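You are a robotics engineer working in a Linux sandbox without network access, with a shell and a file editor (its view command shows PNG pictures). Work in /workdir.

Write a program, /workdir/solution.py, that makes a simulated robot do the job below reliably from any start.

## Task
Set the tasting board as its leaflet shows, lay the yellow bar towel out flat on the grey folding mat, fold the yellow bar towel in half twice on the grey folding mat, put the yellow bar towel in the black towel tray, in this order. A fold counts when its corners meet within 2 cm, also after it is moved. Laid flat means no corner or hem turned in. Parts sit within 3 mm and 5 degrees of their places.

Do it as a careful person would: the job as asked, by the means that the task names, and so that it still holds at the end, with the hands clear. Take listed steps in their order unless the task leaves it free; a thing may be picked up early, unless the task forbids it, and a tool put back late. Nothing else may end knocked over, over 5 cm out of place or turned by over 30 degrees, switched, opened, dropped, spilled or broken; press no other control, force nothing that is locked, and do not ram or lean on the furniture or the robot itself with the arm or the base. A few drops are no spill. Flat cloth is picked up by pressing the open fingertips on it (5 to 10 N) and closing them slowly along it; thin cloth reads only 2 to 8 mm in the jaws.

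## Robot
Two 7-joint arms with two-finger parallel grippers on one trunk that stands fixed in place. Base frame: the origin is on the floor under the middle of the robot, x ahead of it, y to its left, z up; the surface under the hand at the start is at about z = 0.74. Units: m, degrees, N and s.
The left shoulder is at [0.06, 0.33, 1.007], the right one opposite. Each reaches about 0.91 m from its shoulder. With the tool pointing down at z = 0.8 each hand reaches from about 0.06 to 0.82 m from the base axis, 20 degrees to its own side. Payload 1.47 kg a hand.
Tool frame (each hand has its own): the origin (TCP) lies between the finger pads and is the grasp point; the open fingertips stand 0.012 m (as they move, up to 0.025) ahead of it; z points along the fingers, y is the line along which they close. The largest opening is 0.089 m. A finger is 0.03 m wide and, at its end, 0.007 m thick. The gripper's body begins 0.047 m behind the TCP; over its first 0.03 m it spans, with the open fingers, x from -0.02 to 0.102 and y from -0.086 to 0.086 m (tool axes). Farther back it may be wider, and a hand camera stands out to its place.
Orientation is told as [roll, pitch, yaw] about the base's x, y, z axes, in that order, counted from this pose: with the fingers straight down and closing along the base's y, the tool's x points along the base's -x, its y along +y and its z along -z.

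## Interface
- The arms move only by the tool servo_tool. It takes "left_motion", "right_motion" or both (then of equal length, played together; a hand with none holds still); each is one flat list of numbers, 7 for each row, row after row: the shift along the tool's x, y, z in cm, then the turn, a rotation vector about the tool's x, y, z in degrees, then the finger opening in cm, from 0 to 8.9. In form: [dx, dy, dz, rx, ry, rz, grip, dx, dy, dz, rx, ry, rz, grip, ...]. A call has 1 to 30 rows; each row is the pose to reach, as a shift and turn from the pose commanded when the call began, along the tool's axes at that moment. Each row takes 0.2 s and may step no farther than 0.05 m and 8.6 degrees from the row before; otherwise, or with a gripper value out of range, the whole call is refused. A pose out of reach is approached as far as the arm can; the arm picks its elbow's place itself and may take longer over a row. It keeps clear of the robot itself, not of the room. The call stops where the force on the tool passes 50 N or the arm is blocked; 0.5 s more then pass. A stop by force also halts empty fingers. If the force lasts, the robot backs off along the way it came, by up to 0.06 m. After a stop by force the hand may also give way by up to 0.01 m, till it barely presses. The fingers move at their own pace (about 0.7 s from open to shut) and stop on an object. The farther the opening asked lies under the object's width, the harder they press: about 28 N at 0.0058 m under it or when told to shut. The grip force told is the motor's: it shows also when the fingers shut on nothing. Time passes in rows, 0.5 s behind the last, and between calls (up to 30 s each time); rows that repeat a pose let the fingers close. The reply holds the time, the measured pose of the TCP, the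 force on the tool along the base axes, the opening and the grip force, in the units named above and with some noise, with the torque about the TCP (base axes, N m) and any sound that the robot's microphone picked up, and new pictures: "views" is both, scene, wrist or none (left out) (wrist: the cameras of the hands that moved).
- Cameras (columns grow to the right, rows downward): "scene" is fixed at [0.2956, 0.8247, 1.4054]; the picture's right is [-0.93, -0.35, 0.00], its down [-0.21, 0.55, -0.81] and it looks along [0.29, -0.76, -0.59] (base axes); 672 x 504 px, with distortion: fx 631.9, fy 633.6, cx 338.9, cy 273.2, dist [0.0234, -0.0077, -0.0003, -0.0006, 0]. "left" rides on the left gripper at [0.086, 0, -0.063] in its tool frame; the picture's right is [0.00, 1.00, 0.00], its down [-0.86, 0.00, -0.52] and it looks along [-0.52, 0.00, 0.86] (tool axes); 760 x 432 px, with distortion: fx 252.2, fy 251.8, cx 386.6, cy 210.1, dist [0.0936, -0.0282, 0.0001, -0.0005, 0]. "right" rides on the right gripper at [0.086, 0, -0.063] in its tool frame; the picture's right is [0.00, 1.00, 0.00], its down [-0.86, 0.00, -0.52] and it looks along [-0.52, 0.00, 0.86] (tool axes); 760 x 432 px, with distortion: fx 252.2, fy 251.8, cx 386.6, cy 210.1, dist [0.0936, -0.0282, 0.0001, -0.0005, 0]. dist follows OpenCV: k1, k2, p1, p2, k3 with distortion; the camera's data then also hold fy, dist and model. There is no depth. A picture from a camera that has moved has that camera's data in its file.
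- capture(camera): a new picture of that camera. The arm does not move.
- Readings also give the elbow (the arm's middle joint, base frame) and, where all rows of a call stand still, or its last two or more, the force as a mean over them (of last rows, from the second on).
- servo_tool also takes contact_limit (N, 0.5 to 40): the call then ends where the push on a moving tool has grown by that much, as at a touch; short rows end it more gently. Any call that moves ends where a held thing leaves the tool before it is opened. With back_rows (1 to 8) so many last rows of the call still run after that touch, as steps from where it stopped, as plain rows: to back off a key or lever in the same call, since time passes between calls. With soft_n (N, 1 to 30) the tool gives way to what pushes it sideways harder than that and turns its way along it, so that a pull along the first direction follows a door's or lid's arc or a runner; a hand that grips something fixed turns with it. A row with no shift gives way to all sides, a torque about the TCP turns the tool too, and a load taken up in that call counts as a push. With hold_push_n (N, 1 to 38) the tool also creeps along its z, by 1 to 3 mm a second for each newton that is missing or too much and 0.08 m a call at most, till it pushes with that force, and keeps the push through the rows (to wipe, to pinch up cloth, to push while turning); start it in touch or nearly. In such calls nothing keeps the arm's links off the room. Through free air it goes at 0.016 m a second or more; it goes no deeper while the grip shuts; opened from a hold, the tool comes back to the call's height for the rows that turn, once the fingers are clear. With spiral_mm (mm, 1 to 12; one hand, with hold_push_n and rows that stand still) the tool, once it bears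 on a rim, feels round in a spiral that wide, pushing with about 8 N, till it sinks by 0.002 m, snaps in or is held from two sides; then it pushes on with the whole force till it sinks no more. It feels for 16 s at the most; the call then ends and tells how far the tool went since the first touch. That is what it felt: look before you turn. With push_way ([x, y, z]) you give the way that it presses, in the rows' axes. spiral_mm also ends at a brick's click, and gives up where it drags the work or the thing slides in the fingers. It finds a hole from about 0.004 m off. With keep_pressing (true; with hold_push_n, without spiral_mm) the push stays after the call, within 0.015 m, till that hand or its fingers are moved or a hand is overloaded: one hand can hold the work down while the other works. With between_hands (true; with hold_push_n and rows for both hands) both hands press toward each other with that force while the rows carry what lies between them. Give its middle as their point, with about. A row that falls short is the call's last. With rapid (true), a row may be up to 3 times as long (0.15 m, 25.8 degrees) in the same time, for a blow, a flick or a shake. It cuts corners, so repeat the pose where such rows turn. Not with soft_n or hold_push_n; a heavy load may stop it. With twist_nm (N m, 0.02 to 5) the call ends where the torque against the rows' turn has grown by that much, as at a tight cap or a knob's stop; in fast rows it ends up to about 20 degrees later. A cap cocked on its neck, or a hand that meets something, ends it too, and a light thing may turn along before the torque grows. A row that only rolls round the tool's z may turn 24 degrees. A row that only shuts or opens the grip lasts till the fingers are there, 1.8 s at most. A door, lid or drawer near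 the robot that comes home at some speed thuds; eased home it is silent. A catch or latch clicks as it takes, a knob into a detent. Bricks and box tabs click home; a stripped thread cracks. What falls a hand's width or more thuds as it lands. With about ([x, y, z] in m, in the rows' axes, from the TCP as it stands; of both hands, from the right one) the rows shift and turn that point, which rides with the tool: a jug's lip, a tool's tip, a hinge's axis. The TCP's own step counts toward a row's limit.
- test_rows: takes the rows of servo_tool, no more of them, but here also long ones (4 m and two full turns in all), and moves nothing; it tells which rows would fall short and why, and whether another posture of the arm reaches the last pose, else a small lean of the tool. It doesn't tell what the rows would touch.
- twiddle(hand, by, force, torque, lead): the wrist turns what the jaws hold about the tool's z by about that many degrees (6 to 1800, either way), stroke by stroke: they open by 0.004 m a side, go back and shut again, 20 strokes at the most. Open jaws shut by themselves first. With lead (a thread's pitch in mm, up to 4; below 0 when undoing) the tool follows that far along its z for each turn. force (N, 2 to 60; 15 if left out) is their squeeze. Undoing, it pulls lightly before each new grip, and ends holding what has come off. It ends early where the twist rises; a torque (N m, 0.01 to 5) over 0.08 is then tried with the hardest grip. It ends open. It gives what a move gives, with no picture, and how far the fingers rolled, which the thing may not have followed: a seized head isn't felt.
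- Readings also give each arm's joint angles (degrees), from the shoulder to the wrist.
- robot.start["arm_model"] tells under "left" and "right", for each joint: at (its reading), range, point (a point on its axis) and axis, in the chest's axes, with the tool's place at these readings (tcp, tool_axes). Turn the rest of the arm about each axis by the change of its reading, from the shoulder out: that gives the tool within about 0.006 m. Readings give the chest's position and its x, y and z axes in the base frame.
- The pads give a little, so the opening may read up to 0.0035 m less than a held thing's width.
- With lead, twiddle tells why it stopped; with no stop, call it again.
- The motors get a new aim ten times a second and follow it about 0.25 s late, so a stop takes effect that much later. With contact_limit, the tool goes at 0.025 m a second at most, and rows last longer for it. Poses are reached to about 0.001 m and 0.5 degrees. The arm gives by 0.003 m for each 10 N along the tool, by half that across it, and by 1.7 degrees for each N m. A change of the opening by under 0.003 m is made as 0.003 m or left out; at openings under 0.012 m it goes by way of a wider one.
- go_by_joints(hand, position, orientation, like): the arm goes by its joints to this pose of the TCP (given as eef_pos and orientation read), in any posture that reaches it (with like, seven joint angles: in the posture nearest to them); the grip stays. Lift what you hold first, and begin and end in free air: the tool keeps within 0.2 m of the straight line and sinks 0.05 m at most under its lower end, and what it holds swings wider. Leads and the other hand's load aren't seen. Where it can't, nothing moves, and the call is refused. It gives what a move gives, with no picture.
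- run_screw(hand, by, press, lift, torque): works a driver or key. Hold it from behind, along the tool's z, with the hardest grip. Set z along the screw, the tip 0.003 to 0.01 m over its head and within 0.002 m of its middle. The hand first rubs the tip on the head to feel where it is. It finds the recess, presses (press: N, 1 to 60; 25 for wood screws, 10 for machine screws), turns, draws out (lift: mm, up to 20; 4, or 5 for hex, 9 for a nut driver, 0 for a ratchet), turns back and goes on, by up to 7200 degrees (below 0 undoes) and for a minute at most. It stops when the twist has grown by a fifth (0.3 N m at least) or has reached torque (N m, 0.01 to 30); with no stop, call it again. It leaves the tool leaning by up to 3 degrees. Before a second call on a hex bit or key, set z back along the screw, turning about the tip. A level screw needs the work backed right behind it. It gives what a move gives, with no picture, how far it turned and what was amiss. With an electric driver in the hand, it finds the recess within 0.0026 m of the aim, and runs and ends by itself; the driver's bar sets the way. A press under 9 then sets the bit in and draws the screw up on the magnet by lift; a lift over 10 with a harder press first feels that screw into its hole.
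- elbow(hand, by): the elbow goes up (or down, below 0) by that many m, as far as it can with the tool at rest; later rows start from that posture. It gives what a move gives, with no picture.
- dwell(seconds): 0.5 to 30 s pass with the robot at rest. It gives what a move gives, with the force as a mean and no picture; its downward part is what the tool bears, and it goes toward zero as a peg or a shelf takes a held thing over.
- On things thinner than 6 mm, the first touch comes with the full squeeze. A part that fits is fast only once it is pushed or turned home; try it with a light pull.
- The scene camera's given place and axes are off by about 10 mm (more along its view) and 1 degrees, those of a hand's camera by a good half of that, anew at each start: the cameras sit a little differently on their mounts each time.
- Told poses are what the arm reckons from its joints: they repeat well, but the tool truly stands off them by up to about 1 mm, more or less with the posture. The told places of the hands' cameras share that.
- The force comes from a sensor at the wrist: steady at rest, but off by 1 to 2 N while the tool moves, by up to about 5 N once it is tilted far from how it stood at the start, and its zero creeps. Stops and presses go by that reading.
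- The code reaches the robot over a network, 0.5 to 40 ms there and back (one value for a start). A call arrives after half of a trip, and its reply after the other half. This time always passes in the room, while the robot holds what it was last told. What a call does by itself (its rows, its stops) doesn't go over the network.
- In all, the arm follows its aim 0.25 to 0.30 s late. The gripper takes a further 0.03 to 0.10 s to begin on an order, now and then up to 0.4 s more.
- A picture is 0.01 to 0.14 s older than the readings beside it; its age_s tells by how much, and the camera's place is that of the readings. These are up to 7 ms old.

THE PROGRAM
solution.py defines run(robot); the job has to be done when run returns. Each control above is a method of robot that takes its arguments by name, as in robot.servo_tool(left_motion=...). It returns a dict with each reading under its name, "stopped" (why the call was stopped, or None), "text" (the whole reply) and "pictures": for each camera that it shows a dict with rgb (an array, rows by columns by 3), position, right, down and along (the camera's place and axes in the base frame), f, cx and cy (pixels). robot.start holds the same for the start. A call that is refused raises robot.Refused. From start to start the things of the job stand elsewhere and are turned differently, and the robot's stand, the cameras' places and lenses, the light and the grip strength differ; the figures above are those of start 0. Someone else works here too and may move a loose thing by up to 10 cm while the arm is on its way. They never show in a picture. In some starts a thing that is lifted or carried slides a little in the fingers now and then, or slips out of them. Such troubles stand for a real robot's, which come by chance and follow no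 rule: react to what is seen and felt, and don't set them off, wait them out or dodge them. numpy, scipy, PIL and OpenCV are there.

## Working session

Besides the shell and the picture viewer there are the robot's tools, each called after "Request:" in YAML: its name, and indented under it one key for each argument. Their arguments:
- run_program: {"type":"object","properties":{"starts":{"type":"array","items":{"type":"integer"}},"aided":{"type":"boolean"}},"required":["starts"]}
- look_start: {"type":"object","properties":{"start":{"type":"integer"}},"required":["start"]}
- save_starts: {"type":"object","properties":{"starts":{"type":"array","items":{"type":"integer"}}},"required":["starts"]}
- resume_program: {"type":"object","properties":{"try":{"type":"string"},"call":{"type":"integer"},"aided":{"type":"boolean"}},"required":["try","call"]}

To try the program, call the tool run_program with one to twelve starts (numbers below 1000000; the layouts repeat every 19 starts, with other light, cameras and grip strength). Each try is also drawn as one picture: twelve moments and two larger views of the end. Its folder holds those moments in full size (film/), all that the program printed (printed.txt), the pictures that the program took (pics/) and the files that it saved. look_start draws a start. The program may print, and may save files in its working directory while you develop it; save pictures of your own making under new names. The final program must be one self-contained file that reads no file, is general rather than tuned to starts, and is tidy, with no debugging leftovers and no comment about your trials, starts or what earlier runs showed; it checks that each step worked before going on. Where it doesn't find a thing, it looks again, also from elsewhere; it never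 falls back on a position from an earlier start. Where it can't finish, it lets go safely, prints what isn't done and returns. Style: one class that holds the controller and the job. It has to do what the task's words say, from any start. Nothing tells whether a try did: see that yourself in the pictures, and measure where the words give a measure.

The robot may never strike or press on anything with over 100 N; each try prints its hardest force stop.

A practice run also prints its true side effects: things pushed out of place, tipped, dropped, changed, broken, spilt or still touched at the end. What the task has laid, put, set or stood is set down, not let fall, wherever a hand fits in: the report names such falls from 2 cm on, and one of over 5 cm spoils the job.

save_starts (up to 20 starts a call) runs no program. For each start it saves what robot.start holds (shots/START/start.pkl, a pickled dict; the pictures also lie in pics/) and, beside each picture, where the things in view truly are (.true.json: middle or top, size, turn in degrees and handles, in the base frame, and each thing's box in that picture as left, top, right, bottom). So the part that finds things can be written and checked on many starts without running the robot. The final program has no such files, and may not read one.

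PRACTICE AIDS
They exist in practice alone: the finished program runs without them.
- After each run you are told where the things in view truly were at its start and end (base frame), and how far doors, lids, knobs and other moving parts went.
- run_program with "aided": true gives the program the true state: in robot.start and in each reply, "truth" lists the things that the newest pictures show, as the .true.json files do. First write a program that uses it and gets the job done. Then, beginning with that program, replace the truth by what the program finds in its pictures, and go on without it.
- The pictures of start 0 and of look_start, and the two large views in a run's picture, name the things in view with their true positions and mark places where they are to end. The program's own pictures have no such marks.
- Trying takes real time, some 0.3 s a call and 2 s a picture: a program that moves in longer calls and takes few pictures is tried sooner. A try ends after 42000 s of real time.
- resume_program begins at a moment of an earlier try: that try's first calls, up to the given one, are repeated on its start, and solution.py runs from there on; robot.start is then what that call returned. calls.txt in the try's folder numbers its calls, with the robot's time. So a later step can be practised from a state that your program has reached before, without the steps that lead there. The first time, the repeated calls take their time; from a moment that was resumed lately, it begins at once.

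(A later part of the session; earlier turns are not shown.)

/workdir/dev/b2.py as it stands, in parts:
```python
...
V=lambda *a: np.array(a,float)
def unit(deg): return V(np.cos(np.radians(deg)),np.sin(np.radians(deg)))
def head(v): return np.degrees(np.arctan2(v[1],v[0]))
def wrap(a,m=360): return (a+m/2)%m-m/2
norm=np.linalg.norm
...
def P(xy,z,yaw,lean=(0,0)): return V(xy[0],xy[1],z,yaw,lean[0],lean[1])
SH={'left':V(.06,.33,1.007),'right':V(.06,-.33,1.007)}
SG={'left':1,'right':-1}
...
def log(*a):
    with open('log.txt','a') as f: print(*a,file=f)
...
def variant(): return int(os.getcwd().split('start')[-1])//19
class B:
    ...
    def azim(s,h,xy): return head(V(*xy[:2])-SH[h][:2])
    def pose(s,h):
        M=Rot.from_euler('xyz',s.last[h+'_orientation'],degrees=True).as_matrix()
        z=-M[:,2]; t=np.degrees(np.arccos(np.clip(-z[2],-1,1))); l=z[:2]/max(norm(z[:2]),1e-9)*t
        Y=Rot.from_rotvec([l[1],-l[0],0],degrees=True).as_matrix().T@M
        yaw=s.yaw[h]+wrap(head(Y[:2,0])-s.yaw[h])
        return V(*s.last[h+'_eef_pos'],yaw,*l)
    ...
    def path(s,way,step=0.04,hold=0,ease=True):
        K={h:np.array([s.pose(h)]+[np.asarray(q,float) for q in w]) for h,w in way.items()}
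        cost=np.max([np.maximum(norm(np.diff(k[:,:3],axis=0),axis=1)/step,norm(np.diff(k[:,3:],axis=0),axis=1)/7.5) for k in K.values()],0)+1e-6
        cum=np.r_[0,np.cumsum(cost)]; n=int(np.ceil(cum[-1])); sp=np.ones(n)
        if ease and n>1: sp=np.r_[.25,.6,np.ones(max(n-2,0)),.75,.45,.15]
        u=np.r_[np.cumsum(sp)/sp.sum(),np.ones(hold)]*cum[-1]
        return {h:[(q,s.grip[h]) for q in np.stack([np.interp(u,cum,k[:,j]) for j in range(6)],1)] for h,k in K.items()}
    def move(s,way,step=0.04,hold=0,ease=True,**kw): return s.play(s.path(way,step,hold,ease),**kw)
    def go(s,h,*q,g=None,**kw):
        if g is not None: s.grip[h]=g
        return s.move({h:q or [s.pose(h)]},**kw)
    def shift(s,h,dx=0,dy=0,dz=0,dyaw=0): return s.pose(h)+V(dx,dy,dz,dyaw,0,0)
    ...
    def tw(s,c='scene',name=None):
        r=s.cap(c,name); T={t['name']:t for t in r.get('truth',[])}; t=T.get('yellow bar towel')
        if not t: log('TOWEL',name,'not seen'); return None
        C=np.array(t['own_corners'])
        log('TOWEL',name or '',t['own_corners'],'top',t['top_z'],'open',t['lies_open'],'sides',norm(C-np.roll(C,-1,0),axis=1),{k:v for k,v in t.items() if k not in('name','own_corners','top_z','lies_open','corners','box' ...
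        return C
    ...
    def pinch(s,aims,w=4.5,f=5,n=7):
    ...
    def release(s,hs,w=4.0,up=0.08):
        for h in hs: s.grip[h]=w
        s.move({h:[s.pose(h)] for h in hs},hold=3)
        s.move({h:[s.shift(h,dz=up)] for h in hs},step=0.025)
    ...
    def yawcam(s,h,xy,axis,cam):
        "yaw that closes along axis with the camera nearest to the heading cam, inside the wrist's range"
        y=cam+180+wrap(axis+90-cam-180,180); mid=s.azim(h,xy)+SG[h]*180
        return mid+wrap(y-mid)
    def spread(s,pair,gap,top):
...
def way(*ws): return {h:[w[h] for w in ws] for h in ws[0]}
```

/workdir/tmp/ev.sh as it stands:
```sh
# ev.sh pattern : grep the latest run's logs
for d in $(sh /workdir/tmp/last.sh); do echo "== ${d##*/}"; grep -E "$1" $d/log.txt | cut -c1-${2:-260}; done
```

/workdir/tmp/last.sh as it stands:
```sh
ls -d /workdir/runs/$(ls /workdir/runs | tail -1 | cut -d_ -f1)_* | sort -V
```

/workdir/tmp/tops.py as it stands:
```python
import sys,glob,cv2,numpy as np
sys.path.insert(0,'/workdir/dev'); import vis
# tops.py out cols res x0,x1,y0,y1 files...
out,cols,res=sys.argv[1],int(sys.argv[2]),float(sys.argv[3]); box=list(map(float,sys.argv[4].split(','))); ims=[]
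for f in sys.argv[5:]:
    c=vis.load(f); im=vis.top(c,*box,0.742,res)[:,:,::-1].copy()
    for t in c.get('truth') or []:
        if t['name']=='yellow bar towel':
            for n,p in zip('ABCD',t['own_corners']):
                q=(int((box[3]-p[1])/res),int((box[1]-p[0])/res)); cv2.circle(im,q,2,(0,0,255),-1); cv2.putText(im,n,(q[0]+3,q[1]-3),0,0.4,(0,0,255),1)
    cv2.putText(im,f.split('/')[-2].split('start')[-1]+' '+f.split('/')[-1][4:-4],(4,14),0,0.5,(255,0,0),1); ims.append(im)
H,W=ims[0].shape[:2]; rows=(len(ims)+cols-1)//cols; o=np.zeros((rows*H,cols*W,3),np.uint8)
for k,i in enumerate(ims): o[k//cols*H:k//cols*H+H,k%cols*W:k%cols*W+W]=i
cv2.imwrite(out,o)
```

Request:
run_program:
  starts: [7,35,45,73]
  aided: true

```text
start 7: the program ran to its end; ended at 103 s after 48 calls; force stops 0; side effects: none; picture: runs/010_start7/film.png
truly, at the start (base frame, m): tasting board middle [0.421, 0.279, 0.752], turned -91.0 degrees; orange tasting cup middle [0.309, 0.239, 0.766], turned 108.0 degrees; orange name sign middle [0.333, 0.335, 0.78], turned -93.0 degrees; green tasting cup middle [0.313, 0.411, 0.766], turned 69.0 degrees; green name sign middle [0.232, 0.25, 0.78], turned 50.0 degrees; purple tasting cup middle [0.257, 0.324, 0.766], turned 100.0 degrees; purple name sign middle [0.232, 0.141, 0.78], turned 171.0 degrees; cocoa shaker middle [0.306, 0.132, 0.769], turned -51.0 degrees; yellow bar towel middle [0.601, -0.068, 0.744], its own corners [[0.566, 0.121, 0.741], [0.628, -0.02, 0.743], [0.617, -0.151, 0.744], [0.56, 0.055, 0.742]], 44% lying open; grey folding mat top [0.37, -0.15, 0.74], turned 90.0 degrees; black towel tray inside top [0.62, 0.305, 0.744], turned 90.0 degrees; black towel tray middle [0.62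, 0.305, 0.752], turned -90.0 degrees; valve rod middle [0.55, 0.75, 0.781], turned -90.0 degrees; short post middle [0.475, 0.775, 0.779], turned 90.0 degrees; valve stand middle [0.55, 0.75, 0.753], turned 90.0 degrees
truly, at the end (base frame, m): tasting board middle [0.421, 0.279, 0.752], turned -91.0 degrees; orange tasting cup middle [0.309, 0.239, 0.766], turned 108.0 degrees; orange name sign middle [0.333, 0.335, 0.78], turned -93.0 degrees; green tasting cup middle [0.313, 0.411, 0.766], turned 69.0 degrees; green name sign middle [0.232, 0.25, 0.78], turned 50.0 degrees; purple tasting cup middle [0.257, 0.324, 0.766], turned 100.0 degrees; purple name sign middle [0.232, 0.141, 0.78], turned 171.0 degrees; cocoa shaker middle [0.306, 0.132, 0.769], turned -51.0 degrees; yellow bar towel middle [0.414, -0.149, 0.741], its own corners [[0.285, 0.064, 0.749], [0.531, 0.027, 0.76], [0.535, -0.357, 0.757], [0.27, -0.348, 0.741]], 98% lying open; grey folding mat top [0.37, -0.15, 0.74], turned 90.0 degrees; black towel tray inside top [0.62, 0.305, 0.744], turned 90.0 degrees; black towel tray middle [0.62, 0.305, 0.752], turned -90.0 degrees

start 35: the program ran to its end; ended at 103 s after 50 calls; force stops 0; side effects: none; picture: runs/010_start35/film.png
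truly, at the start (base frame, m): tasting board middle [0.489, 0.273, 0.752], turned 92.0 degrees; orange tasting cup middle [0.264, 0.115, 0.766], turned -138.0 degrees; orange name sign middle [0.507, 0.086, 0.78], turned 172.0 degrees; green tasting cup middle [0.373, 0.264, 0.766], turned 33.0 degrees; green name sign middle [0.357, 0.387, 0.78], turned -99.0 degrees; purple tasting cup middle [0.281, 0.226, 0.766], turned -60.0 degrees; purple name sign middle [0.292, 0.314, 0.78], turned -128.0 degrees; cocoa shaker middle [0.372, 0.192, 0.769], turned 0.0 degrees; yellow bar towel middle [0.667, -0.129, 0.744], its own corners [[0.613, 0.055, 0.741], [0.685, -0.08, 0.743], [0.687, -0.212, 0.743], [0.612, -0.012, 0.742]], 44% lying open; grey folding mat top [0.42, -0.2, 0.74], turned 90.0 degrees; black towel tray inside top [0.67, 0.255, 0.744], turned 90.0 degrees; black towel tray middle [0.67, 0.255, 0.752], turned -90.0 degrees
truly, at the end (base frame, m): tasting board middle [0.489, 0.273, 0.752], turned 92.0 degrees; orange tasting cup middle [0.264, 0.115, 0.766], turned -138.0 degrees; orange name sign middle [0.507, 0.086, 0.78], turned 172.0 degrees; green tasting cup middle [0.373, 0.264, 0.766], turned 33.0 degrees; green name sign middle [0.357, 0.387, 0.78], turned -99.0 degrees; purple tasting cup middle [0.281, 0.226, 0.766], turned -60.0 degrees; purple name sign middle [0.292, 0.314, 0.78], turned -128.0 degrees; cocoa shaker middle [0.372, 0.192, 0.769], turned 0.0 degrees; yellow bar towel middle [0.455, -0.203, 0.741], its own corners [[0.324, 0.009, 0.746], [0.58, -0.014, 0.753], [0.583, -0.408, 0.751], [0.313, -0.403, 0.741]], 99% lying open; grey folding mat top [0.42, -0.2, 0.74], turned 90.0 degrees; black towel tray inside top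 [0.67, 0.255, 0.744], turned 90.0 degrees; black towel tray middle [0.67, 0.255, 0.752], turned -90.0 degrees

start 45: the program ran to its end; ended at 101 s after 48 calls; force stops 0; side effects: none; picture: runs/010_start45/film.png
truly, at the start (base frame, m): tasting board middle [0.421, 0.279, 0.752], turned -91.0 degrees; orange tasting cup middle [0.309, 0.239, 0.766], turned 108.0 degrees; orange name sign middle [0.333, 0.335, 0.78], turned -93.0 degrees; green tasting cup middle [0.313, 0.411, 0.766], turned 69.0 degrees; green name sign middle [0.232, 0.25, 0.78], turned 50.0 degrees; purple tasting cup middle [0.257, 0.324, 0.766], turned 100.0 degrees; purple name sign middle [0.232, 0.141, 0.78], turned 171.0 degrees; cocoa shaker middle [0.306, 0.131, 0.769], turned -51.0 degrees; yellow bar towel middle [0.601, -0.068, 0.744], its own corners [[0.566, 0.121, 0.741], [0.628, -0.02, 0.743], [0.617, -0.151, 0.744], [0.56, 0.054, 0.742]], 44% lying open; grey folding mat top [0.37, -0.15, 0.74], turned 90.0 degrees; black towel tray inside top [0.62, 0.305, 0.744], turned 90.0 degrees; black towel tray middle [0.62, 0.305, 0.752], turned -90.0 degrees
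truly, at the end (base frame, m): tasting board middle [0.421, 0.279, 0.752], turned -91.0 degrees; orange tasting cup middle [0.309, 0.239, 0.766], turned 108.0 degrees; orange name sign middle [0.333, 0.335, 0.78], turned -93.0 degrees; green tasting cup middle [0.313, 0.411, 0.766], turned 69.0 degrees; green name sign middle [0.232, 0.25, 0.78], turned 50.0 degrees; purple tasting cup middle [0.257, 0.324, 0.766], turned 100.0 degrees; purple name sign middle [0.232, 0.141, 0.78], turned 171.0 degrees; cocoa shaker middle [0.306, 0.131, 0.769], turned -51.0 degrees; yellow bar towel middle [0.409, -0.167, 0.741], its own corners [[0.552, -0.365, 0.751], [0.312, -0.35, 0.741], [0.27, 0.021, 0.741], [0.517, 0.013, 0.76]], 98% lying open; grey folding mat top [0.37, -0.15, 0.74], turned 90.0 degrees; black towel tray inside top [0.62, 0.305, 0.744], turned 90.0 degrees; black towel tray middle [0.62, 0.305, 0.752], turned -90.0 degrees

start 73: the program ran to its end; ended at 97 s after 49 calls; force stops 0; side effects: none; picture: runs/010_start73/film.png
truly, at the start (base frame, m): tasting board middle [0.489, 0.273, 0.752], turned 92.0 degrees; orange tasting cup middle [0.264, 0.114, 0.766], turned -138.0 degrees; orange name sign middle [0.507, 0.086, 0.78], turned 172.0 degrees; green tasting cup middle [0.374, 0.264, 0.766], turned 33.0 degrees; green name sign middle [0.357, 0.387, 0.78], turned -99.0 degrees; purple tasting cup middle [0.281, 0.226, 0.766], turned -60.0 degrees; purple name sign middle [0.292, 0.314, 0.78], turned -128.0 degrees; cocoa shaker middle [0.372, 0.192, 0.769], turned 0.0 degrees; yellow bar towel middle [0.667, -0.13, 0.744], its own corners [[0.613, 0.055, 0.741], [0.685, -0.081, 0.743], [0.687, -0.212, 0.743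], [0.612, -0.013, 0.742]], 44% lying open; grey folding mat top [0.42, -0.2, 0.74], turned 90.0 degrees; black towel tray inside top [0.67, 0.255, 0.744], turned 90.0 degrees; black towel tray middle [0.67, 0.255, 0.752], turned -90.0 degrees
truly, at the end (base frame, m): tasting board middle [0.489, 0.273, 0.752], turned 92.0 degrees; orange tasting cup middle [0.264, 0.114, 0.766], turned -138.0 degrees; orange name sign middle [0.507, 0.086, 0.78], turned 172.0 degrees; green tasting cup middle [0.374, 0.264, 0.766], turned 33.0 degrees; green name sign middle [0.357, 0.387, 0.78], turned -99.0 degrees; purple tasting cup middle [0.281, 0.226, 0.766], turned -60.0 degrees; purple name sign middle [0.292, 0.314, 0.78], turned -128.0 degrees; cocoa shaker middle [0.372, 0.192, 0.769], turned 0.0 degrees; yellow bar towel middle [0.453, -0.219, 0.741], its own corners [[0.593, -0.414, 0.76], [0.348, -0.42, 0.741], [0.311, -0.029, 0.741], [0.57, -0.023, 0.751]], 99% lying open; grey folding mat top [0.42, -0.2, 0.74], turned 90.0 degrees; black towel tray inside top [0.67, 0.255, 0.744], turned 90.0 degrees; black towel tray middle [0.67, 0.255, 0.752], turned -90.0 degrees
```

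```bash
cd /workdir; sh tmp/ev.sh '!!|TOWEL (flat|laid|taut)' 200; python tmp/tops.py tmp/a.png 4 0.0013 0.2,0.72,-0.46,0.10 runs/010_start{7,35,45,73}/cap_*flat1.pkl runs/010_start{7,35,45,73}/cap_*flat2.pkl
```

```text
== 010_start7
TOWEL taut [[0.72, -0.031, 1.153], [0.715, -0.271, 1.159], [0.735, -0.287, 0.793], [0.736, -0.024, 0.78]] top 1.168 open 0.11 sides [0.24  0.367 0.263 0.373] {}
TOWEL laid [[0.264, -0.037, 0.747], [0.269, -0.269, 0.754], [0.642, -0.286, 0.744], [0.655, -0.018, 0.743]] top 0.765 open 0.97 sides [0.232 0.374 0.268 0.391] {}
TOWEL flat1 [[0.248, -0.017, 0.741], [0.251, -0.273, 0.752], [0.642, -0.286, 0.744], [0.655, -0.018, 0.743]] top 0.752 open 0.99 sides [0.256 0.391 0.268 0.407] {}
TOWEL taut [[0.173, 0.077, 0.81], [0.201, 0.016, 1.038], [0.202, -0.355, 1.036], [0.204, -0.327, 0.762]] top 1.038 open 0.19 sides [0.238 0.371 0.275 0.408] {}
TOWEL laid [[0.285, 0.063, 0.749], [0.513, 0.014, 0.764], [0.512, -0.354, 0.761], [0.269, -0.349, 0.741]] top 0.764 open 0.96 sides [0.234 0.368 0.244 0.412] {}
TOWEL flat2 [[0.285, 0.064, 0.749], [0.531, 0.027, 0.76], [0.535, -0.357, 0.757], [0.27, -0.348, 0.741]] top 0.76 open 0.98 sides [0.249 0.384 0.266 0.412] {}
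== 010_start35
TOWEL taut [[0.721, -0.034, 1.153], [0.717, -0.268, 1.156], [0.738, -0.284, 0.785], [0.726, -0.018, 0.777]] top 1.167 open 0.1 sides [0.234 0.372 0.266 0.376] {}
TOWEL laid [[0.264, -0.038, 0.746], [0.263, -0.264, 0.754], [0.644, -0.297, 0.743], [0.656, -0.027, 0.741]] top 0.769 open 0.95 sides [0.226 0.383 0.27  0.392] {}
TOWEL flat1 [[0.248, -0.021, 0.741], [0.248, -0.275, 0.752], [0.644, -0.297, 0.743], [0.656, -0.027, 0.741]] top 0.752 open 0.98 sides [0.254 0.397 0.27  0.408] {}
TOWEL taut [[0.189, 0.013, 0.796], [0.248, -0.023, 1.034], [0.256, -0.41, 1.033], [0.25, -0.389, 0.76]] top 1.037 open 0.18 sides [0.248 0.387 0.274 0.408] {}
TOWEL laid [[0.322, 0.009, 0.746], [0.559, -0.025, 0.759], [0.565, -0.408, 0.758], [0.313, -0.403, 0.741]] top 0.762 open 0.98 sides [0.24  0.383 0.253 0.412] {}
TOWEL flat2 [[0.324, 0.009, 0.746], [0.58, -0.014, 0.753], [0.583, -0.408, 0.751], [0.313, -0.403, 0.741]] top 0.753 open 0.99 sides [0.257 0.394 0.27  0.412] {}
== 010_start45
TOWEL taut [[0.72, -0.032, 1.153], [0.722, -0.269, 1.153], [0.732, -0.285, 0.795], [0.736, -0.023, 0.781]] top 1.167 open 0.1 sides [0.237 0.358 0.262 0.372] {}
TOWEL laid [[0.265, -0.034, 0.747], [0.265, -0.267, 0.746], [0.635, -0.291, 0.743], [0.654, -0.023, 0.741]] top 0.767 open 0.96 sides [0.233 0.371 0.269 0.389] {}
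TOWEL flat1 [[0.247, -0.015, 0.741], [0.254, -0.264, 0.76], [0.635, -0.291, 0.743], [0.653, -0.023, 0.741]] top 0.76 open 0.98 sides [0.25  0.382 0.269 0.406] {}
TOWEL taut [[0.208, -0.35, 1.02], [0.208, -0.359, 0.793], [0.165, 0.027, 0.778], [0.202, 0.014, 1.021]] top 1.037 open 0.15 sides [0.227 0.389 0.246 0.364] {}
TOWEL laid [[0.517, -0.347, 0.746], [0.312, -0.352, 0.741], [0.27, 0.02, 0.741], [0.511, 0.01, 0.746]] top 0.761 open 0.95 sides [0.205 0.374 0.241 0.357] {}
TOWEL flat2 [[0.552, -0.365, 0.751], [0.312, -0.35, 0.741], [0.27, 0.021, 0.741], [0.517, 0.013, 0.76]] top 0.76 open 0.98 sides [0.241 0.373 0.248 0.38 ] {}
== 010_start73
TOWEL taut [[0.721, -0.03, 1.153], [0.718, -0.27, 1.158], [0.735, -0.273, 0.782], [0.74, -0.009, 0.78]] top 1.169 open 0.1 sides [0.24  0.376 0.264 0.374] {}
TOWEL laid [[0.265, -0.037, 0.746], [0.264, -0.267, 0.751], [0.642, -0.294, 0.743], [0.657, -0.025, 0.743]] top 0.767 open 0.98 sides [0.23  0.379 0.269 0.392] {}
TOWEL flat1 [[0.247, -0.019, 0.741], [0.252, -0.271, 0.755], [0.642, -0.294, 0.743], [0.657, -0.025, 0.743]] top 0.755 open 0.99 sides [0.252 0.391 0.269 0.41 ] {}
TOWEL taut [[0.259, -0.399, 1.02], [0.263, -0.398, 0.79], [0.219, -0.007, 0.789], [0.252, -0.032, 1.029]] top 1.032 open 0.17 sides [0.23  0.393 0.244 0.367] {}
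TOWEL laid [[0.572, -0.395, 0.747], [0.348, -0.42, 0.741], [0.311, -0.029, 0.741], [0.561, -0.037, 0.753]] top 0.755 open 0.97 sides [0.225 0.393 0.25  0.358] {}
TOWEL flat2 [[0.593, -0.414, 0.76], [0.348, -0.42, 0.741], [0.311, -0.029, 0.741], [0.57, -0.023, 0.751]] top 0.76 open 0.99 sides [0.246 0.393 0.259 0.392] {}
```

View /workdir/tmp/a.png

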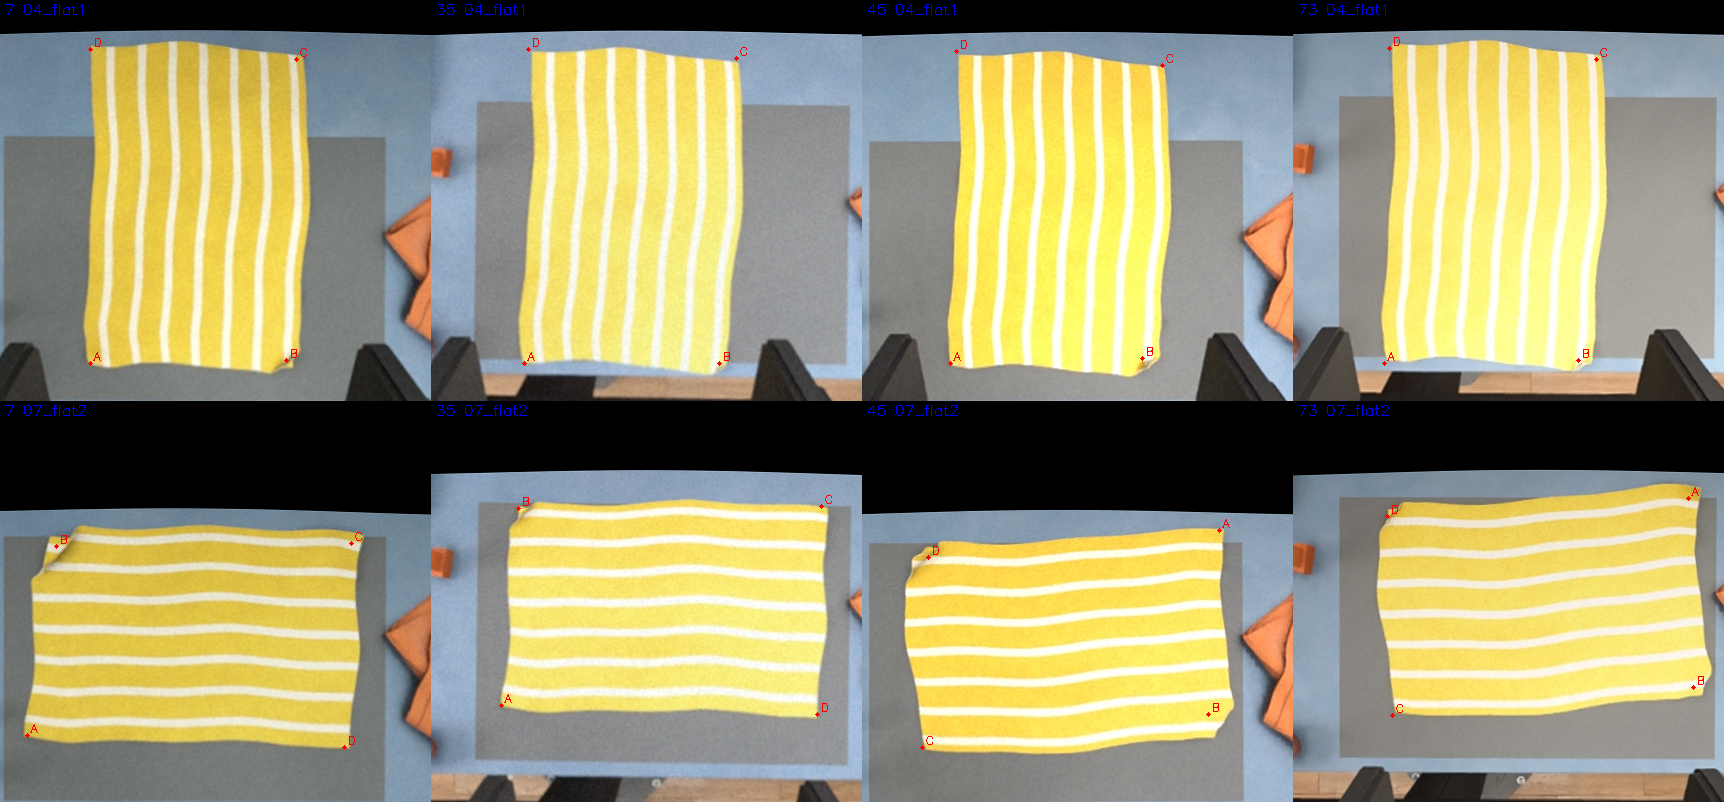

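```bash
cd /workdir; cat > solution.py <<'EOF'
import sys; sys.path.insert(0,'/workdir/dev')
from b2 import *
LL,WW=0.40,0.268
K=variant()
def over(b,c,name):
    b.grip[Rr]=b.grip[L]=8.9
    b.move({L:[b.shift(L,dz=.08),P((.45,.25),1.05,200)],Rr:[b.shift(Rr,dz=.08),P((c[0]-.06,c[1]),1.06,-180,(20,0))]},hold=2)
    return b.tw('right',name)
def smooth(b,out,base=0.0):
    "out: hand -> heading"
    v=K%3; w=[3.0,3.0,1.2][v]
    for h in out: b.grip[h]=w
    b.move({h:[b.pose(h)] for h in out},hold=3)
    if v==1:
        b.move({h:[b.shift(h,*(unit(a)*.026))] for h,a in out.items()},step=.01)
        for h in out: b.go(h,b.shift(h,dz=-.015),step=.004,contact_limit=3,ease=False)
    else: b.move({h:[b.shift(h,*(unit(a)*(w/200+.035)))] for h,a in out.items()},step=.01)
    b.move({h:[b.shift(h,dz=.06)] for h in out},step=.025)
def lay(b,e,d,yaw,gap,H,leans,pre,knee=.04):
    "e final middle of edge, d drag heading, leans (high, low)"
    U=unit(d); T=H+.06
    def two(back,z,lean,g=None): return {h:P(e-U*back+V(0,SG[h]*(g or gap)/2),0.766+z,yaw[h],(lean,-SG[h]*inw*min(1,z*5))) for h in SH}
    inw=12 if gap<.3 else 0
    b.move(way(*pre,two(T,H+.03,leans[0])),step=0.03)
    gap=b.spread(lambda g:two(T,H+.03,leans[0],g),gap,gap+.06); b.tw(name='taut')
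    b.move(way(two(T+.0,H+.01,leans[0]),two(T-.045-knee,H-.035,leans[0]*.9+leans[1]*.1),two(.03,.025,leans[1]),two(0,.004,leans[1])),step=0.03); b.tw(name='laid')
    smooth(b,{h:head(U+V(0,SG[h])) for h in SH})
def plan(b,C,ids,dA):
    mid=C.mean(0); n0=head(C[ids[L]]-C[ids[Rr]]); dn=wrap(90-n0); aims={}; yaw={}
    for h,i in ids.items():
        along=unit(n0)*-SG[h]; side=1 if (mid-C[i])@unit(n0+90)>0 else -1
        diag=head(along+unit(n0+90)*side)
        chg=dn+(0 if side>0 else 90*SG[h])
        midy=b.azim(h,C[i])+SG[h]*180
        y=midy+wrap(diag+90+chg/2-midy,180)-chg/2
        aims[h]=(C[i]+unit(diag)*dA,y,(0,0)); yaw[h]=y+chg
    log(aims,yaw)
    return aims,yaw,n0,dn
def run(robot):
    k=K
    b=B(robot)
    T={t['name']:t for t in robot.start['truth']}; mx,my,_=T['grey folding mat']['top']
    C=b.tw()[:,:2]; rot=head(C[1]-C[0])+65.5
    dA=dB=0.012
    pA=C[0]+unit(-76+rot)*dA; yA=194+rot
    yB=-230+rot
    b.move({L:[P(pA,0.95,yA)],Rr:[P((.55,-.3),0.98,yB)]})
    b.pinch({L:(pA,yA,(0,0))})
    b.go(L,P(b.pose(L)[:2],0.775,yA,unit(-76+rot)*30))
    C=b.tw(name='A')[:,:2]
    pB=C[1]+unit(-140+rot)*dB
    b.pinch({Rr:(pB,yB,(0,0))})
    w0={L:b.shift(L,dz=.07),Rr:b.shift(Rr,dz=.09,dx=-.01,dy=-.02)}
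    e=V(max(.28,mx-.14),-.15)
    w1={h:P((.62,-.1+SG[h]*.1),1.0,SG[h]*225,(25,-SG[h]*12)) for h in SH}
    lay(b,e,180,{L:225,Rr:-225},.225,.38,(60,0),[w0,w1])
    C=over(b,e+[.2,0],'flat1')[:,:2]
    # stage 2: long edge
    aims,yaw,n0,dn=plan(b,C,{L:1,Rr:2},dA)
    b.move({h:[P(a[0],.95,a[1])] for h,a in aims.items()})
    b.pinch(aims)
    c0=(aims[L][0]+aims[Rr][0])/2; e=V(mx+.012+WW/2-.015,my-.02); c1=e-[.31,0]
    pre=[{h:P(c0+(c1-c0)*max(u,0)+unit(n0+dn*max(u,0))*SG[h]*.175,z,aims[h][1]+(yaw[h]-aims[h][1])*max(u,0)) for h in SH} for u,z in((0,.85),(.15,1.0),(.4,1.03),(.7,1.04))]
    lay(b,e,0,yaw,.355,.255,(0,0),pre)
    C=over(b,V(mx,my),'flat2')[:,:2]
    # fold 1
    aims,yaw,n0,dn=plan(b,C,{L:0,Rr:3},dA)
    b.move({h:[P(a[0],.95,a[1])] for h,a in aims.items()})
    b.pinch(aims); C1=b.tw(name='pinched')[:,:2]
    src={h:b.pose(h) for h in SH}; dst={L:C1[1]+V(-.012,-.008),Rr:C1[2]+V(-.012,.008)}
    top=[.12,.10][k//3%2]
    ws=[{h:P(src[h][:2]+(dst[h]-src[h][:2])*u,.768+z,src[h][3]+(yaw[h]-src[h][3])*u) for h in SH} for u,z in((.04,.03),(.35,top*.9),(.5,top),(.65,top*.9),(.93,.03),(1,.005))]
    b.move(way(*ws),step=.02); b.tw(name='laid')
    smooth(b,{L:45,Rr:-45})
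    C=over(b,V(mx,my),'fold1')[:,:2]
    # fold 2
    R2=(C[2]+C[3])/2; L2=(C[0]+C[1])/2; u=(L2-R2)/norm(L2-R2); nrm=V(-u[1],u[0]); 
    p=R2+nrm*.06+u*.015
    y=b.yawcam(Rr,p,head(u),0)
    b.go(Rr,P(p,.92,y)); b.pinch({Rr:(p,y,(0,0))},w=5.5,f=7); C1=b.tw(name='pinched')[:,:2]
    s0=b.pose(Rr)[:2]; d0=(C1[0]+C1[1])/2+nrm*.06-u*.015; top=[.18,.15][k//3%2]
    b.go(Rr,*[P(s0+(d0-s0)*v,.768+z,y) for v,z in((.04,.03),(.35,top*.9),(.5,top),(.65,top*.9),(.93,.04),(1,.012))],step=.02); b.tw(name='laid')
    smooth(b,{Rr:head(u)})
    C=over(b,V(mx,my),'fold2')[:,:2]
    # carry
    b.go(Rr,P((.45,-.35),1.05,-180))
    p=C.mean(0)+nrm*.06-u*.025; y=b.yawcam(L,p,head(u),0)
    b.go(L,P(p,.95,y)); b.pinch({L:(p,y,(0,0))},w=7,f=8); b.tw(name='pinched')
    tx,ty=mx+.25,my+.455
    b.go(L,b.shift(L,dz=.05,dy=-.02),b.shift(L,dz=.22,dy=-.13),b.shift(L,dz=.32,dy=-.13),P((tx,ty-.11),1.08,180),P((tx,ty-.11),.98,180),step=.025,hold=4); b.tw(name='hang')
    b.go(L,P((tx,ty-.11),.955,180),P((tx,ty-.06),.925,180),P((tx,ty+.06),.80,180),P((tx,ty+.08),.778,180),step=.02); b.tw(name='laid')
    b.release([L],4)
    b.go(L,P((tx-.06,ty),.98,180,(20,0)),g=8.9,hold=2); b.tw(L,'tray')
EOF
```

```text
(no output)
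```

Request:
run_program:
  starts: [7,26,45,64,83,102]
  aided: true

```text
start 7: the program ran to its end; ended at 208 s after 96 calls; force stops 0; side effects: none; picture: runs/011_start7/film.png
truly, at the start (base frame, m): tasting board middle [0.421, 0.279, 0.752], turned -91.0 degrees; orange tasting cup middle [0.309, 0.239, 0.766], turned 108.0 degrees; orange name sign middle [0.333, 0.335, 0.78], turned -93.0 degrees; green tasting cup middle [0.313, 0.411, 0.766], turned 69.0 degrees; green name sign middle [0.232, 0.25, 0.78], turned 50.0 degrees; purple tasting cup middle [0.257, 0.324, 0.766], turned 100.0 degrees; purple name sign middle [0.232, 0.141, 0.78], turned 171.0 degrees; cocoa shaker middle [0.306, 0.132, 0.769], turned -51.0 degrees; yellow bar towel middle [0.601, -0.068, 0.744], its own corners [[0.566, 0.121, 0.741], [0.628, -0.02, 0.743], [0.617, -0.151, 0.744], [0.56, 0.055, 0.742]], 44% lying open; grey folding mat top [0.37, -0.15, 0.74], turned 90.0 degrees; black towel tray inside top [0.62, 0.305, 0.744], turned 90.0 degrees; black towel tray middle [0.62, 0.305, 0.752], turned -90.0 degrees; valve rod middle [0.55, 0.75, 0.781], turned -90.0 degrees; short post middle [0.475, 0.775, 0.779], turned 90.0 degrees; valve stand middle [0.55, 0.75, 0.753], turned 90.0 degrees
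truly, at the end (base frame, m): tasting board middle [0.421, 0.279, 0.752], turned -91.0 degrees; orange tasting cup middle [0.309, 0.239, 0.766], turned 108.0 degrees; orange name sign middle [0.333, 0.335, 0.78], turned -93.0 degrees; green tasting cup middle [0.313, 0.411, 0.766], turned 69.0 degrees; green name sign middle [0.232, 0.25, 0.78], turned 50.0 degrees; purple tasting cup middle [0.257, 0.324, 0.766], turned 100.0 degrees; purple name sign middle [0.232, 0.141, 0.78], turned 171.0 degrees; cocoa shaker middle [0.306, 0.132, 0.769], turned -51.0 degrees; yellow bar towel middle [0.617, 0.33, 0.75], its own corners [[0.683, 0.412, 0.746], [0.686, 0.405, 0.75], [0.673, 0.426, 0.751], [0.677, 0.42, 0.745]], 26% lying open; grey folding mat top [0.37, -0.15, 0.74], turned 90.0 degrees; black towel tray inside top [0.62, 0.305, 0.744], turned 90.0 degrees; black towel tray middle [0.62, 0.305, 0.752], turned -90.0 degrees; leaflet middle [0.876, 0.248, 0.873], turned -92.0 degrees; orange t-shirt middle [0.36, -0.555, 0.749], its own corners (two of the hem, then the upper outer ends) [[0.388, -0.539, 0.748], [0.466, -0.461, 0.755], [0.44, -0.779, 0.741], [0.461, -0.488, 0.748]], the middle of its top edge [0.484, -0.524, 0.742], 46% lying open

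start 26: the program ran to its end; ended at 214 s after 104 calls; force stops 0; side effects: none; picture: runs/011_start26/film.png
truly, at the start (base frame, m): tasting board middle [0.421, 0.279, 0.752], turned -91.0 degrees; orange tasting cup middle [0.309, 0.239, 0.766], turned 108.0 degrees; orange name sign middle [0.333, 0.335, 0.78], turned -93.0 degrees; green tasting cup middle [0.313, 0.411, 0.766], turned 69.0 degrees; green name sign middle [0.232, 0.25, 0.78], turned 50.0 degrees; purple tasting cup middle [0.257, 0.324, 0.766], turned 100.0 degrees; purple name sign middle [0.232, 0.141, 0.78], turned 171.0 degrees; cocoa shaker middle [0.306, 0.132, 0.769], turned -51.0 degrees; yellow bar towel middle [0.601, -0.068, 0.744], its own corners [[0.566, 0.121, 0.741], [0.628, -0.02, 0.743], [0.617, -0.151, 0.744], [0.56, 0.055, 0.742]], 44% lying open; grey folding mat top [0.37, -0.15, 0.74], turned 90.0 degrees; black towel tray inside top [0.62, 0.305, 0.744], turned 90.0 degrees; black towel tray middle [0.62, 0.305, 0.752], turned -90.0 degrees
truly, at the end (base frame, m): tasting board middle [0.421, 0.279, 0.752], turned -91.0 degrees; orange tasting cup middle [0.309, 0.239, 0.766], turned 108.0 degrees; orange name sign middle [0.333, 0.335, 0.78], turned -93.0 degrees; green tasting cup middle [0.313, 0.411, 0.766], turned 69.0 degrees; green name sign middle [0.232, 0.25, 0.78], turned 50.0 degrees; purple tasting cup middle [0.257, 0.324, 0.766], turned 100.0 degrees; purple name sign middle [0.232, 0.141, 0.78], turned 171.0 degrees; cocoa shaker middle [0.306, 0.132, 0.769], turned -51.0 degrees; yellow bar towel middle [0.65, 0.345, 0.762], its own corners [[0.684, 0.347, 0.762], [0.662, 0.33, 0.745], [0.669, 0.294, 0.773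], [0.57, 0.392, 0.745]], 19% lying open; grey folding mat top [0.37, -0.15, 0.74], turned 90.0 degrees; black towel tray inside top [0.62, 0.305, 0.744], turned 90.0 degrees; black towel tray middle [0.62, 0.305, 0.752], turned -90.0 degrees; leaflet middle [0.876, 0.248, 0.873], turned -92.0 degrees; orange t-shirt middle [0.36, -0.555, 0.749], its own corners (two of the hem, then the upper outer ends) [[0.388, -0.539, 0.748], [0.466, -0.461, 0.755], [0.44, -0.779, 0.741], [0.461, -0.488, 0.748]], the middle of its top edge [0.484, -0.524, 0.742], 46% lying open

start 45: the program ran to its end; ended at 204 s after 95 calls; force stops 0; side effects: none; picture: runs/011_start45/film.png
truly, at the start (base frame, m): tasting board middle [0.421, 0.279, 0.752], turned -91.0 degrees; orange tasting cup middle [0.309, 0.239, 0.766], turned 108.0 degrees; orange name sign middle [0.333, 0.335, 0.78], turned -93.0 degrees; green tasting cup middle [0.313, 0.411, 0.766], turned 69.0 degrees; green name sign middle [0.232, 0.25, 0.78], turned 50.0 degrees; purple tasting cup middle [0.257, 0.324, 0.766], turned 100.0 degrees; purple name sign middle [0.232, 0.141, 0.78], turned 171.0 degrees; cocoa shaker middle [0.306, 0.131, 0.769], turned -51.0 degrees; yellow bar towel middle [0.601, -0.068, 0.744], its own corners [[0.566, 0.121, 0.741], [0.628, -0.02, 0.743], [0.617, -0.151, 0.744], [0.56, 0.054, 0.742]], 44% lying open; grey folding mat top [0.37, -0.15, 0.74], turned 90.0 degrees; black towel tray inside top [0.62, 0.305, 0.744], turned 90.0 degrees; black towel tray middle [0.62, 0.305, 0.752], turned -90.0 degrees
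truly, at the end (base frame, m): tasting board middle [0.421, 0.279, 0.752], turned -91.0 degrees; orange tasting cup middle [0.309, 0.239, 0.766], turned 108.0 degrees; orange name sign middle [0.333, 0.335, 0.78], turned -93.0 degrees; green tasting cup middle [0.313, 0.411, 0.766], turned 69.0 degrees; green name sign middle [0.232, 0.25, 0.78], turned 50.0 degrees; purple tasting cup middle [0.257, 0.324, 0.766], turned 100.0 degrees; purple name sign middle [0.232, 0.141, 0.78], turned 171.0 degrees; cocoa shaker middle [0.306, 0.131, 0.769], turned -51.0 degrees; yellow bar towel middle [0.614, 0.327, 0.754], its own corners [[0.672, 0.4, 0.753], [0.652, 0.302, 0.751], [0.669, 0.435, 0.745], [0.675, 0.372, 0.745]], 25% lying open; grey folding mat top [0.37, -0.15, 0.74], turned 90.0 degrees; black towel tray inside top [0.62, 0.305, 0.744], turned 90.0 degrees; black towel tray middle [0.62, 0.305, 0.752], turned -90.0 degrees; leaflet middle [0.876, 0.247, 0.873], turned -92.0 degrees; orange t-shirt middle [0.36, -0.555, 0.749], its own corners (two of the hem, then the upper outer ends) [[0.388, -0.54, 0.748], [0.466, -0.461, 0.755], [0.44, -0.78, 0.741], [0.461, -0.488, 0.748]], the middle of its top edge [0.484, -0.525, 0.742], 46% lying open

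start 64: the program ran to its end; ended at 202 s after 98 calls; force stops 0; side effects: none; picture: runs/011_start64/film.png
truly, at the start (base frame, m): tasting board middle [0.421, 0.279, 0.752], turned -91.0 degrees; orange tasting cup middle [0.309, 0.239, 0.766], turned 108.0 degrees; orange name sign middle [0.333, 0.335, 0.78], turned -93.0 degrees; green tasting cup middle [0.313, 0.411, 0.766], turned 69.0 degrees; green name sign middle [0.232, 0.25, 0.78], turned 50.0 degrees; purple tasting cup middle [0.257, 0.324, 0.766], turned 100.0 degrees; purple name sign middle [0.232, 0.141, 0.78], turned 171.0 degrees; cocoa shaker middle [0.306, 0.131, 0.769], turned -51.0 degrees; yellow bar towel middle [0.601, -0.068, 0.744], its own corners [[0.566, 0.121, 0.741], [0.628, -0.02, 0.743], [0.617, -0.151, 0.744], [0.56, 0.054, 0.742]], 44% lying open; grey folding mat top [0.37, -0.15, 0.74], turned 90.0 degrees; black towel tray inside top [0.62, 0.305, 0.744], turned 90.0 degrees; black towel tray middle [0.62, 0.305, 0.752], turned -90.0 degrees
truly, at the end (base frame, m): tasting board middle [0.421, 0.279, 0.752], turned -91.0 degrees; orange tasting cup middle [0.309, 0.239, 0.766], turned 108.0 degrees; orange name sign middle [0.333, 0.335, 0.78], turned -93.0 degrees; green tasting cup middle [0.313, 0.411, 0.766], turned 69.0 degrees; green name sign middle [0.232, 0.25, 0.78], turned 50.0 degrees; purple tasting cup middle [0.257, 0.324, 0.766], turned 100.0 degrees; purple name sign middle [0.232, 0.141, 0.78], turned 171.0 degrees; cocoa shaker middle [0.306, 0.131, 0.769], turned -51.0 degrees; yellow bar towel middle [0.621, 0.322, 0.755], its own corners [[0.659, 0.384, 0.745], [0.571, 0.231, 0.745], [0.691, 0.435, 0.756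], [0.67, 0.407, 0.751]], 28% lying open; grey folding mat top [0.37, -0.15, 0.74], turned 90.0 degrees; black towel tray inside top [0.62, 0.305, 0.744], turned 90.0 degrees; black towel tray middle [0.62, 0.305, 0.752], turned -90.0 degrees; leaflet middle [0.876, 0.247, 0.873], turned -92.0 degrees; orange t-shirt middle [0.36, -0.555, 0.749], its own corners (two of the hem, then the upper outer ends) [[0.388, -0.54, 0.748], [0.466, -0.461, 0.755], [0.44, -0.78, 0.741], [0.461, -0.488, 0.748]], the middle of its top edge [0.484, -0.525, 0.742], 46% lying open

start 83: the program ran to its end; ended at 221 s after 105 calls; force stops 0; side effects: none; picture: runs/011_start83/film.png
truly, at the start (base frame, m): tasting board middle [0.421, 0.279, 0.752], turned -91.0 degrees; orange tasting cup middle [0.309, 0.239, 0.766], turned 108.0 degrees; orange name sign middle [0.333, 0.335, 0.78], turned -93.0 degrees; green tasting cup middle [0.313, 0.411, 0.766], turned 69.0 degrees; green name sign middle [0.232, 0.25, 0.78], turned 50.0 degrees; purple tasting cup middle [0.257, 0.324, 0.766], turned 100.0 degrees; purple name sign middle [0.232, 0.141, 0.78], turned 171.0 degrees; cocoa shaker middle [0.306, 0.132, 0.769], turned -51.0 degrees; yellow bar towel middle [0.601, -0.068, 0.744], its own corners [[0.566, 0.121, 0.741], [0.628, -0.02, 0.743], [0.617, -0.151, 0.744], [0.56, 0.055, 0.742]], 44% lying open; grey folding mat top [0.37, -0.15, 0.74], turned 90.0 degrees; black towel tray inside top [0.62, 0.305, 0.744], turned 90.0 degrees; black towel tray middle [0.62, 0.305, 0.752], turned -90.0 degrees
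truly, at the end (base frame, m): tasting board middle [0.421, 0.279, 0.752], turned -91.0 degrees; orange tasting cup middle [0.309, 0.239, 0.766], turned 108.0 degrees; orange name sign middle [0.333, 0.335, 0.78], turned -93.0 degrees; green tasting cup middle [0.313, 0.411, 0.766], turned 69.0 degrees; green name sign middle [0.232, 0.25, 0.78], turned 50.0 degrees; purple tasting cup middle [0.257, 0.324, 0.766], turned 100.0 degrees; purple name sign middle [0.232, 0.141, 0.78], turned 171.0 degrees; cocoa shaker middle [0.306, 0.132, 0.769], turned -51.0 degrees; yellow bar towel middle [0.626, 0.33, 0.752], its own corners [[0.684, 0.42, 0.745], [0.617, 0.352, 0.745], [0.674, 0.434, 0.75], [0.676, 0.422, 0.745]], 25% lying open; grey folding mat top [0.37, -0.15, 0.74], turned 90.0 degrees; black towel tray inside top [0.62, 0.305, 0.744], turned 90.0 degrees; black towel tray middle [0.62, 0.305, 0.752], turned -90.0 degrees; leaflet middle [0.876, 0.248, 0.873], turned -92.0 degrees; orange t-shirt middle [0.36, -0.555, 0.749], its own corners (two of the hem, then the upper outer ends) [[0.388, -0.539, 0.748], [0.466, -0.461, 0.755], [0.44, -0.779, 0.741], [0.461, -0.488, 0.748]], the middle of its top edge [0.484, -0.524, 0.742], 46% lying open

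start 102: the program ran to its end; ended at 204 s after 97 calls; force stops 0; side effects: none; picture: runs/011_start102/film.png
truly, at the start (base frame, m): tasting board middle [0.421, 0.279, 0.752], turned -91.0 degrees; orange tasting cup middle [0.309, 0.239, 0.766], turned 108.0 degrees; orange name sign middle [0.333, 0.335, 0.78], turned -93.0 degrees; green tasting cup middle [0.313, 0.411, 0.766], turned 69.0 degrees; green name sign middle [0.232, 0.25, 0.78], turned 50.0 degrees; purple tasting cup middle [0.257, 0.324, 0.766], turned 100.0 degrees; purple name sign middle [0.232, 0.141, 0.78], turned 171.0 degrees; cocoa shaker middle [0.306, 0.132, 0.769], turned -51.0 degrees; yellow bar towel middle [0.601, -0.068, 0.744], its own corners [[0.566, 0.121, 0.741], [0.628, -0.02, 0.743], [0.617, -0.151, 0.744], [0.56, 0.055, 0.742]], 44% lying open; grey folding mat top [0.37, -0.15, 0.74], turned 90.0 degrees; black towel tray inside top [0.62, 0.305, 0.744], turned 90.0 degrees; black towel tray middle [0.62, 0.305, 0.752], turned -90.0 degrees
truly, at the end (base frame, m): tasting board middle [0.421, 0.279, 0.752], turned -91.0 degrees; orange tasting cup middle [0.309, 0.239, 0.766], turned 108.0 degrees; orange name sign middle [0.333, 0.335, 0.78], turned -93.0 degrees; green tasting cup middle [0.313, 0.411, 0.766], turned 69.0 degrees; green name sign middle [0.232, 0.25, 0.78], turned 50.0 degrees; purple tasting cup middle [0.257, 0.324, 0.766], turned 100.0 degrees; purple name sign middle [0.232, 0.141, 0.78], turned 171.0 degrees; cocoa shaker middle [0.306, 0.132, 0.769], turned -51.0 degrees; yellow bar towel middle [0.63, 0.319, 0.755], its own corners [[0.67, 0.395, 0.768], [0.704, 0.255, 0.746], [0.678, 0.419, 0.745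], [0.663, 0.4, 0.745]], 26% lying open; grey folding mat top [0.37, -0.15, 0.74], turned 90.0 degrees; black towel tray inside top [0.62, 0.305, 0.744], turned 90.0 degrees; black towel tray middle [0.62, 0.305, 0.752], turned -90.0 degrees; leaflet middle [0.876, 0.248, 0.873], turned -92.0 degrees; orange t-shirt middle [0.36, -0.555, 0.749], its own corners (two of the hem, then the upper outer ends) [[0.388, -0.539, 0.748], [0.466, -0.461, 0.755], [0.44, -0.779, 0.741], [0.461, -0.488, 0.748]], the middle of its top edge [0.484, -0.524, 0.742], 46% lying open
```

```bash
cd /workdir; sh tmp/ev.sh '!!|TOWEL (flat|fold)' 140; python tmp/tops.py tmp/a.png 6 0.0016 0.22,0.58,-0.41,0.08 runs/011_start{7,26,45,64,83,102}/cap_*flat2.pkl runs/011_start{7,26,45,64,83,102}/cap_*fold1.pkl  runs/011_start{7,26,45,64,83,102}/cap_*fold2.pkl;  python tmp/tops.py tmp/b.png 6 0.0011 0.48,0.76,0.14,0.47 runs/011_start{7,26,45,64,83,102}/cap_*tray.pkl; python -c "
import cv2,numpy as np
a=cv2.imread('tmp/a.png');b=cv2.imread('tmp/b.png');b=cv2.resize(b,(a.shape[1],b.shape[0]));cv2.imwrite('tmp/a.png',np.vstack([a,b]))"
```

```text
== 011_start7
TOWEL flat1 [[0.238, -0.033, 0.741], [0.241, -0.296, 0.748], [0.646, -0.298, 0.742], [0.652, -0.032, 0.741]] top 0.751 open 1.0 sides [0.263
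TOWEL flat2 [[0.255, 0.041, 0.748], [0.518, 0.037, 0.75], [0.53, -0.37, 0.741], [0.259, -0.372, 0.741]] top 0.75 open 1.0 sides [0.263 0.407
TOWEL fold1 [[0.513, 0.049, 0.749], [0.52, 0.04, 0.75], [0.503, -0.369, 0.741], [0.52, -0.346, 0.751]] top 0.758 open 0.52 sides [0.011 0.40
TOWEL fold2 [[0.515, 0.031, 0.742], [0.524, 0.025, 0.742], [0.509, 0.049, 0.754], [0.527, 0.049, 0.741]] top 0.766 open 0.28 sides [0.011 0.
== 011_start26
TOWEL flat1 [[0.26, -0.018, 0.741], [0.253, -0.28, 0.749], [0.655, -0.293, 0.743], [0.672, -0.025, 0.741]] top 0.751 open 0.99 sides [0.262 
TOWEL flat2 [[0.252, 0.038, 0.745], [0.514, 0.033, 0.75], [0.536, -0.366, 0.742], [0.264, -0.377, 0.741]] top 0.75 open 0.99 sides [0.262 0.
TOWEL fold1 [[0.503, 0.037, 0.742], [0.563, 0.054, 0.75], [0.469, -0.34, 0.741], [0.209, -0.247, 0.741]] top 0.766 open 0.79 sides [0.063 0.
TOWEL fold2 [[0.497, 0.023, 0.742], [0.562, 0.034, 0.75], [0.423, -0.083, 0.745], [0.39, 0.059, 0.757]] top 0.782 open 0.35 sides [0.066 0.1
== 011_start45
TOWEL flat1 [[0.22, -0.05, 0.741], [0.235, -0.309, 0.753], [0.632, -0.306, 0.742], [0.634, -0.038, 0.742]] top 0.753 open 0.99 sides [0.26  
TOWEL flat2 [[0.278, 0.074, 0.746], [0.542, 0.059, 0.754], [0.541, -0.34, 0.748], [0.27, -0.341, 0.741]] top 0.757 open 1.0 sides [0.265 0.3
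TOWEL fold1 [[0.537, 0.07, 0.753], [0.541, 0.071, 0.741], [0.518, -0.338, 0.745], [0.535, -0.322, 0.753]] top 0.759 open 0.52 sides [0.013 0
TOWEL fold2 [[0.538, 0.065, 0.742], [0.544, 0.057, 0.741], [0.545, 0.121, 0.746], [0.56, 0.122, 0.741]] top 0.762 open 0.32 sides [0.01  0.0
== 011_start64
TOWEL flat1 [[0.239, -0.033, 0.741], [0.241, -0.298, 0.749], [0.646, -0.296, 0.743], [0.653, -0.028, 0.742]] top 0.751 open 1.0 sides [0.265
TOWEL flat2 [[0.256, 0.049, 0.746], [0.521, 0.041, 0.749], [0.527, -0.366, 0.741], [0.254, -0.367, 0.741]] top 0.749 open 1.0 sides [0.265 0
TOWEL fold1 [[0.461, 0.082, 0.741], [0.525, 0.049, 0.749], [0.495, -0.353, 0.741], [0.485, -0.317, 0.752]] top 0.758 open 0.58 sides [0.072 
TOWEL fold2 [[0.461, 0.064, 0.741], [0.524, 0.031, 0.75], [0.493, 0.075, 0.75], [0.48, 0.058, 0.741]] top 0.779 open 0.29 sides [0.072 0.054
== 011_start83
TOWEL flat1 [[0.259, -0.02, 0.741], [0.261, -0.278, 0.747], [0.659, -0.289, 0.743], [0.672, -0.021, 0.743]] top 0.752 open 0.99 sides [0.258
TOWEL flat2 [[0.254, 0.052, 0.748], [0.519, 0.045, 0.747], [0.521, -0.363, 0.741], [0.252, -0.363, 0.741]] top 0.748 open 0.99 sides [0.265 
TOWEL fold1 [[0.515, 0.058, 0.743], [0.503, 0.053, 0.744], [0.493, -0.355, 0.741], [0.514, -0.338, 0.751]] top 0.759 open 0.51 sides [0.013 
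TOWEL fold2 [[0.515, 0.056, 0.742], [0.503, 0.051, 0.741], [0.501, 0.077, 0.751], [0.519, 0.072, 0.741]] top 0.766 open 0.28 sides [0.013 0.
== 011_start102
TOWEL flat1 [[0.257, -0.021, 0.741], [0.26, -0.287, 0.747], [0.656, -0.293, 0.743], [0.67, -0.024, 0.744]] top 0.75 open 1.0 sides [0.266 0.
TOWEL flat2 [[0.273, 0.072, 0.746], [0.535, 0.059, 0.751], [0.539, -0.344, 0.741], [0.266, -0.342, 0.741]] top 0.751 open 1.0 sides [0.262 0
TOWEL fold1 [[0.529, 0.07, 0.751], [0.532, 0.063, 0.749], [0.522, -0.342, 0.741], [0.529, -0.329, 0.756]] top 0.759 open 0.51 sides [0.008 0
TOWEL fold2 [[0.526, 0.064, 0.741], [0.534, 0.055, 0.741], [0.531, 0.118, 0.749], [0.535, 0.127, 0.741]] top 0.762 open 0.32 sides [0.012 0.
```

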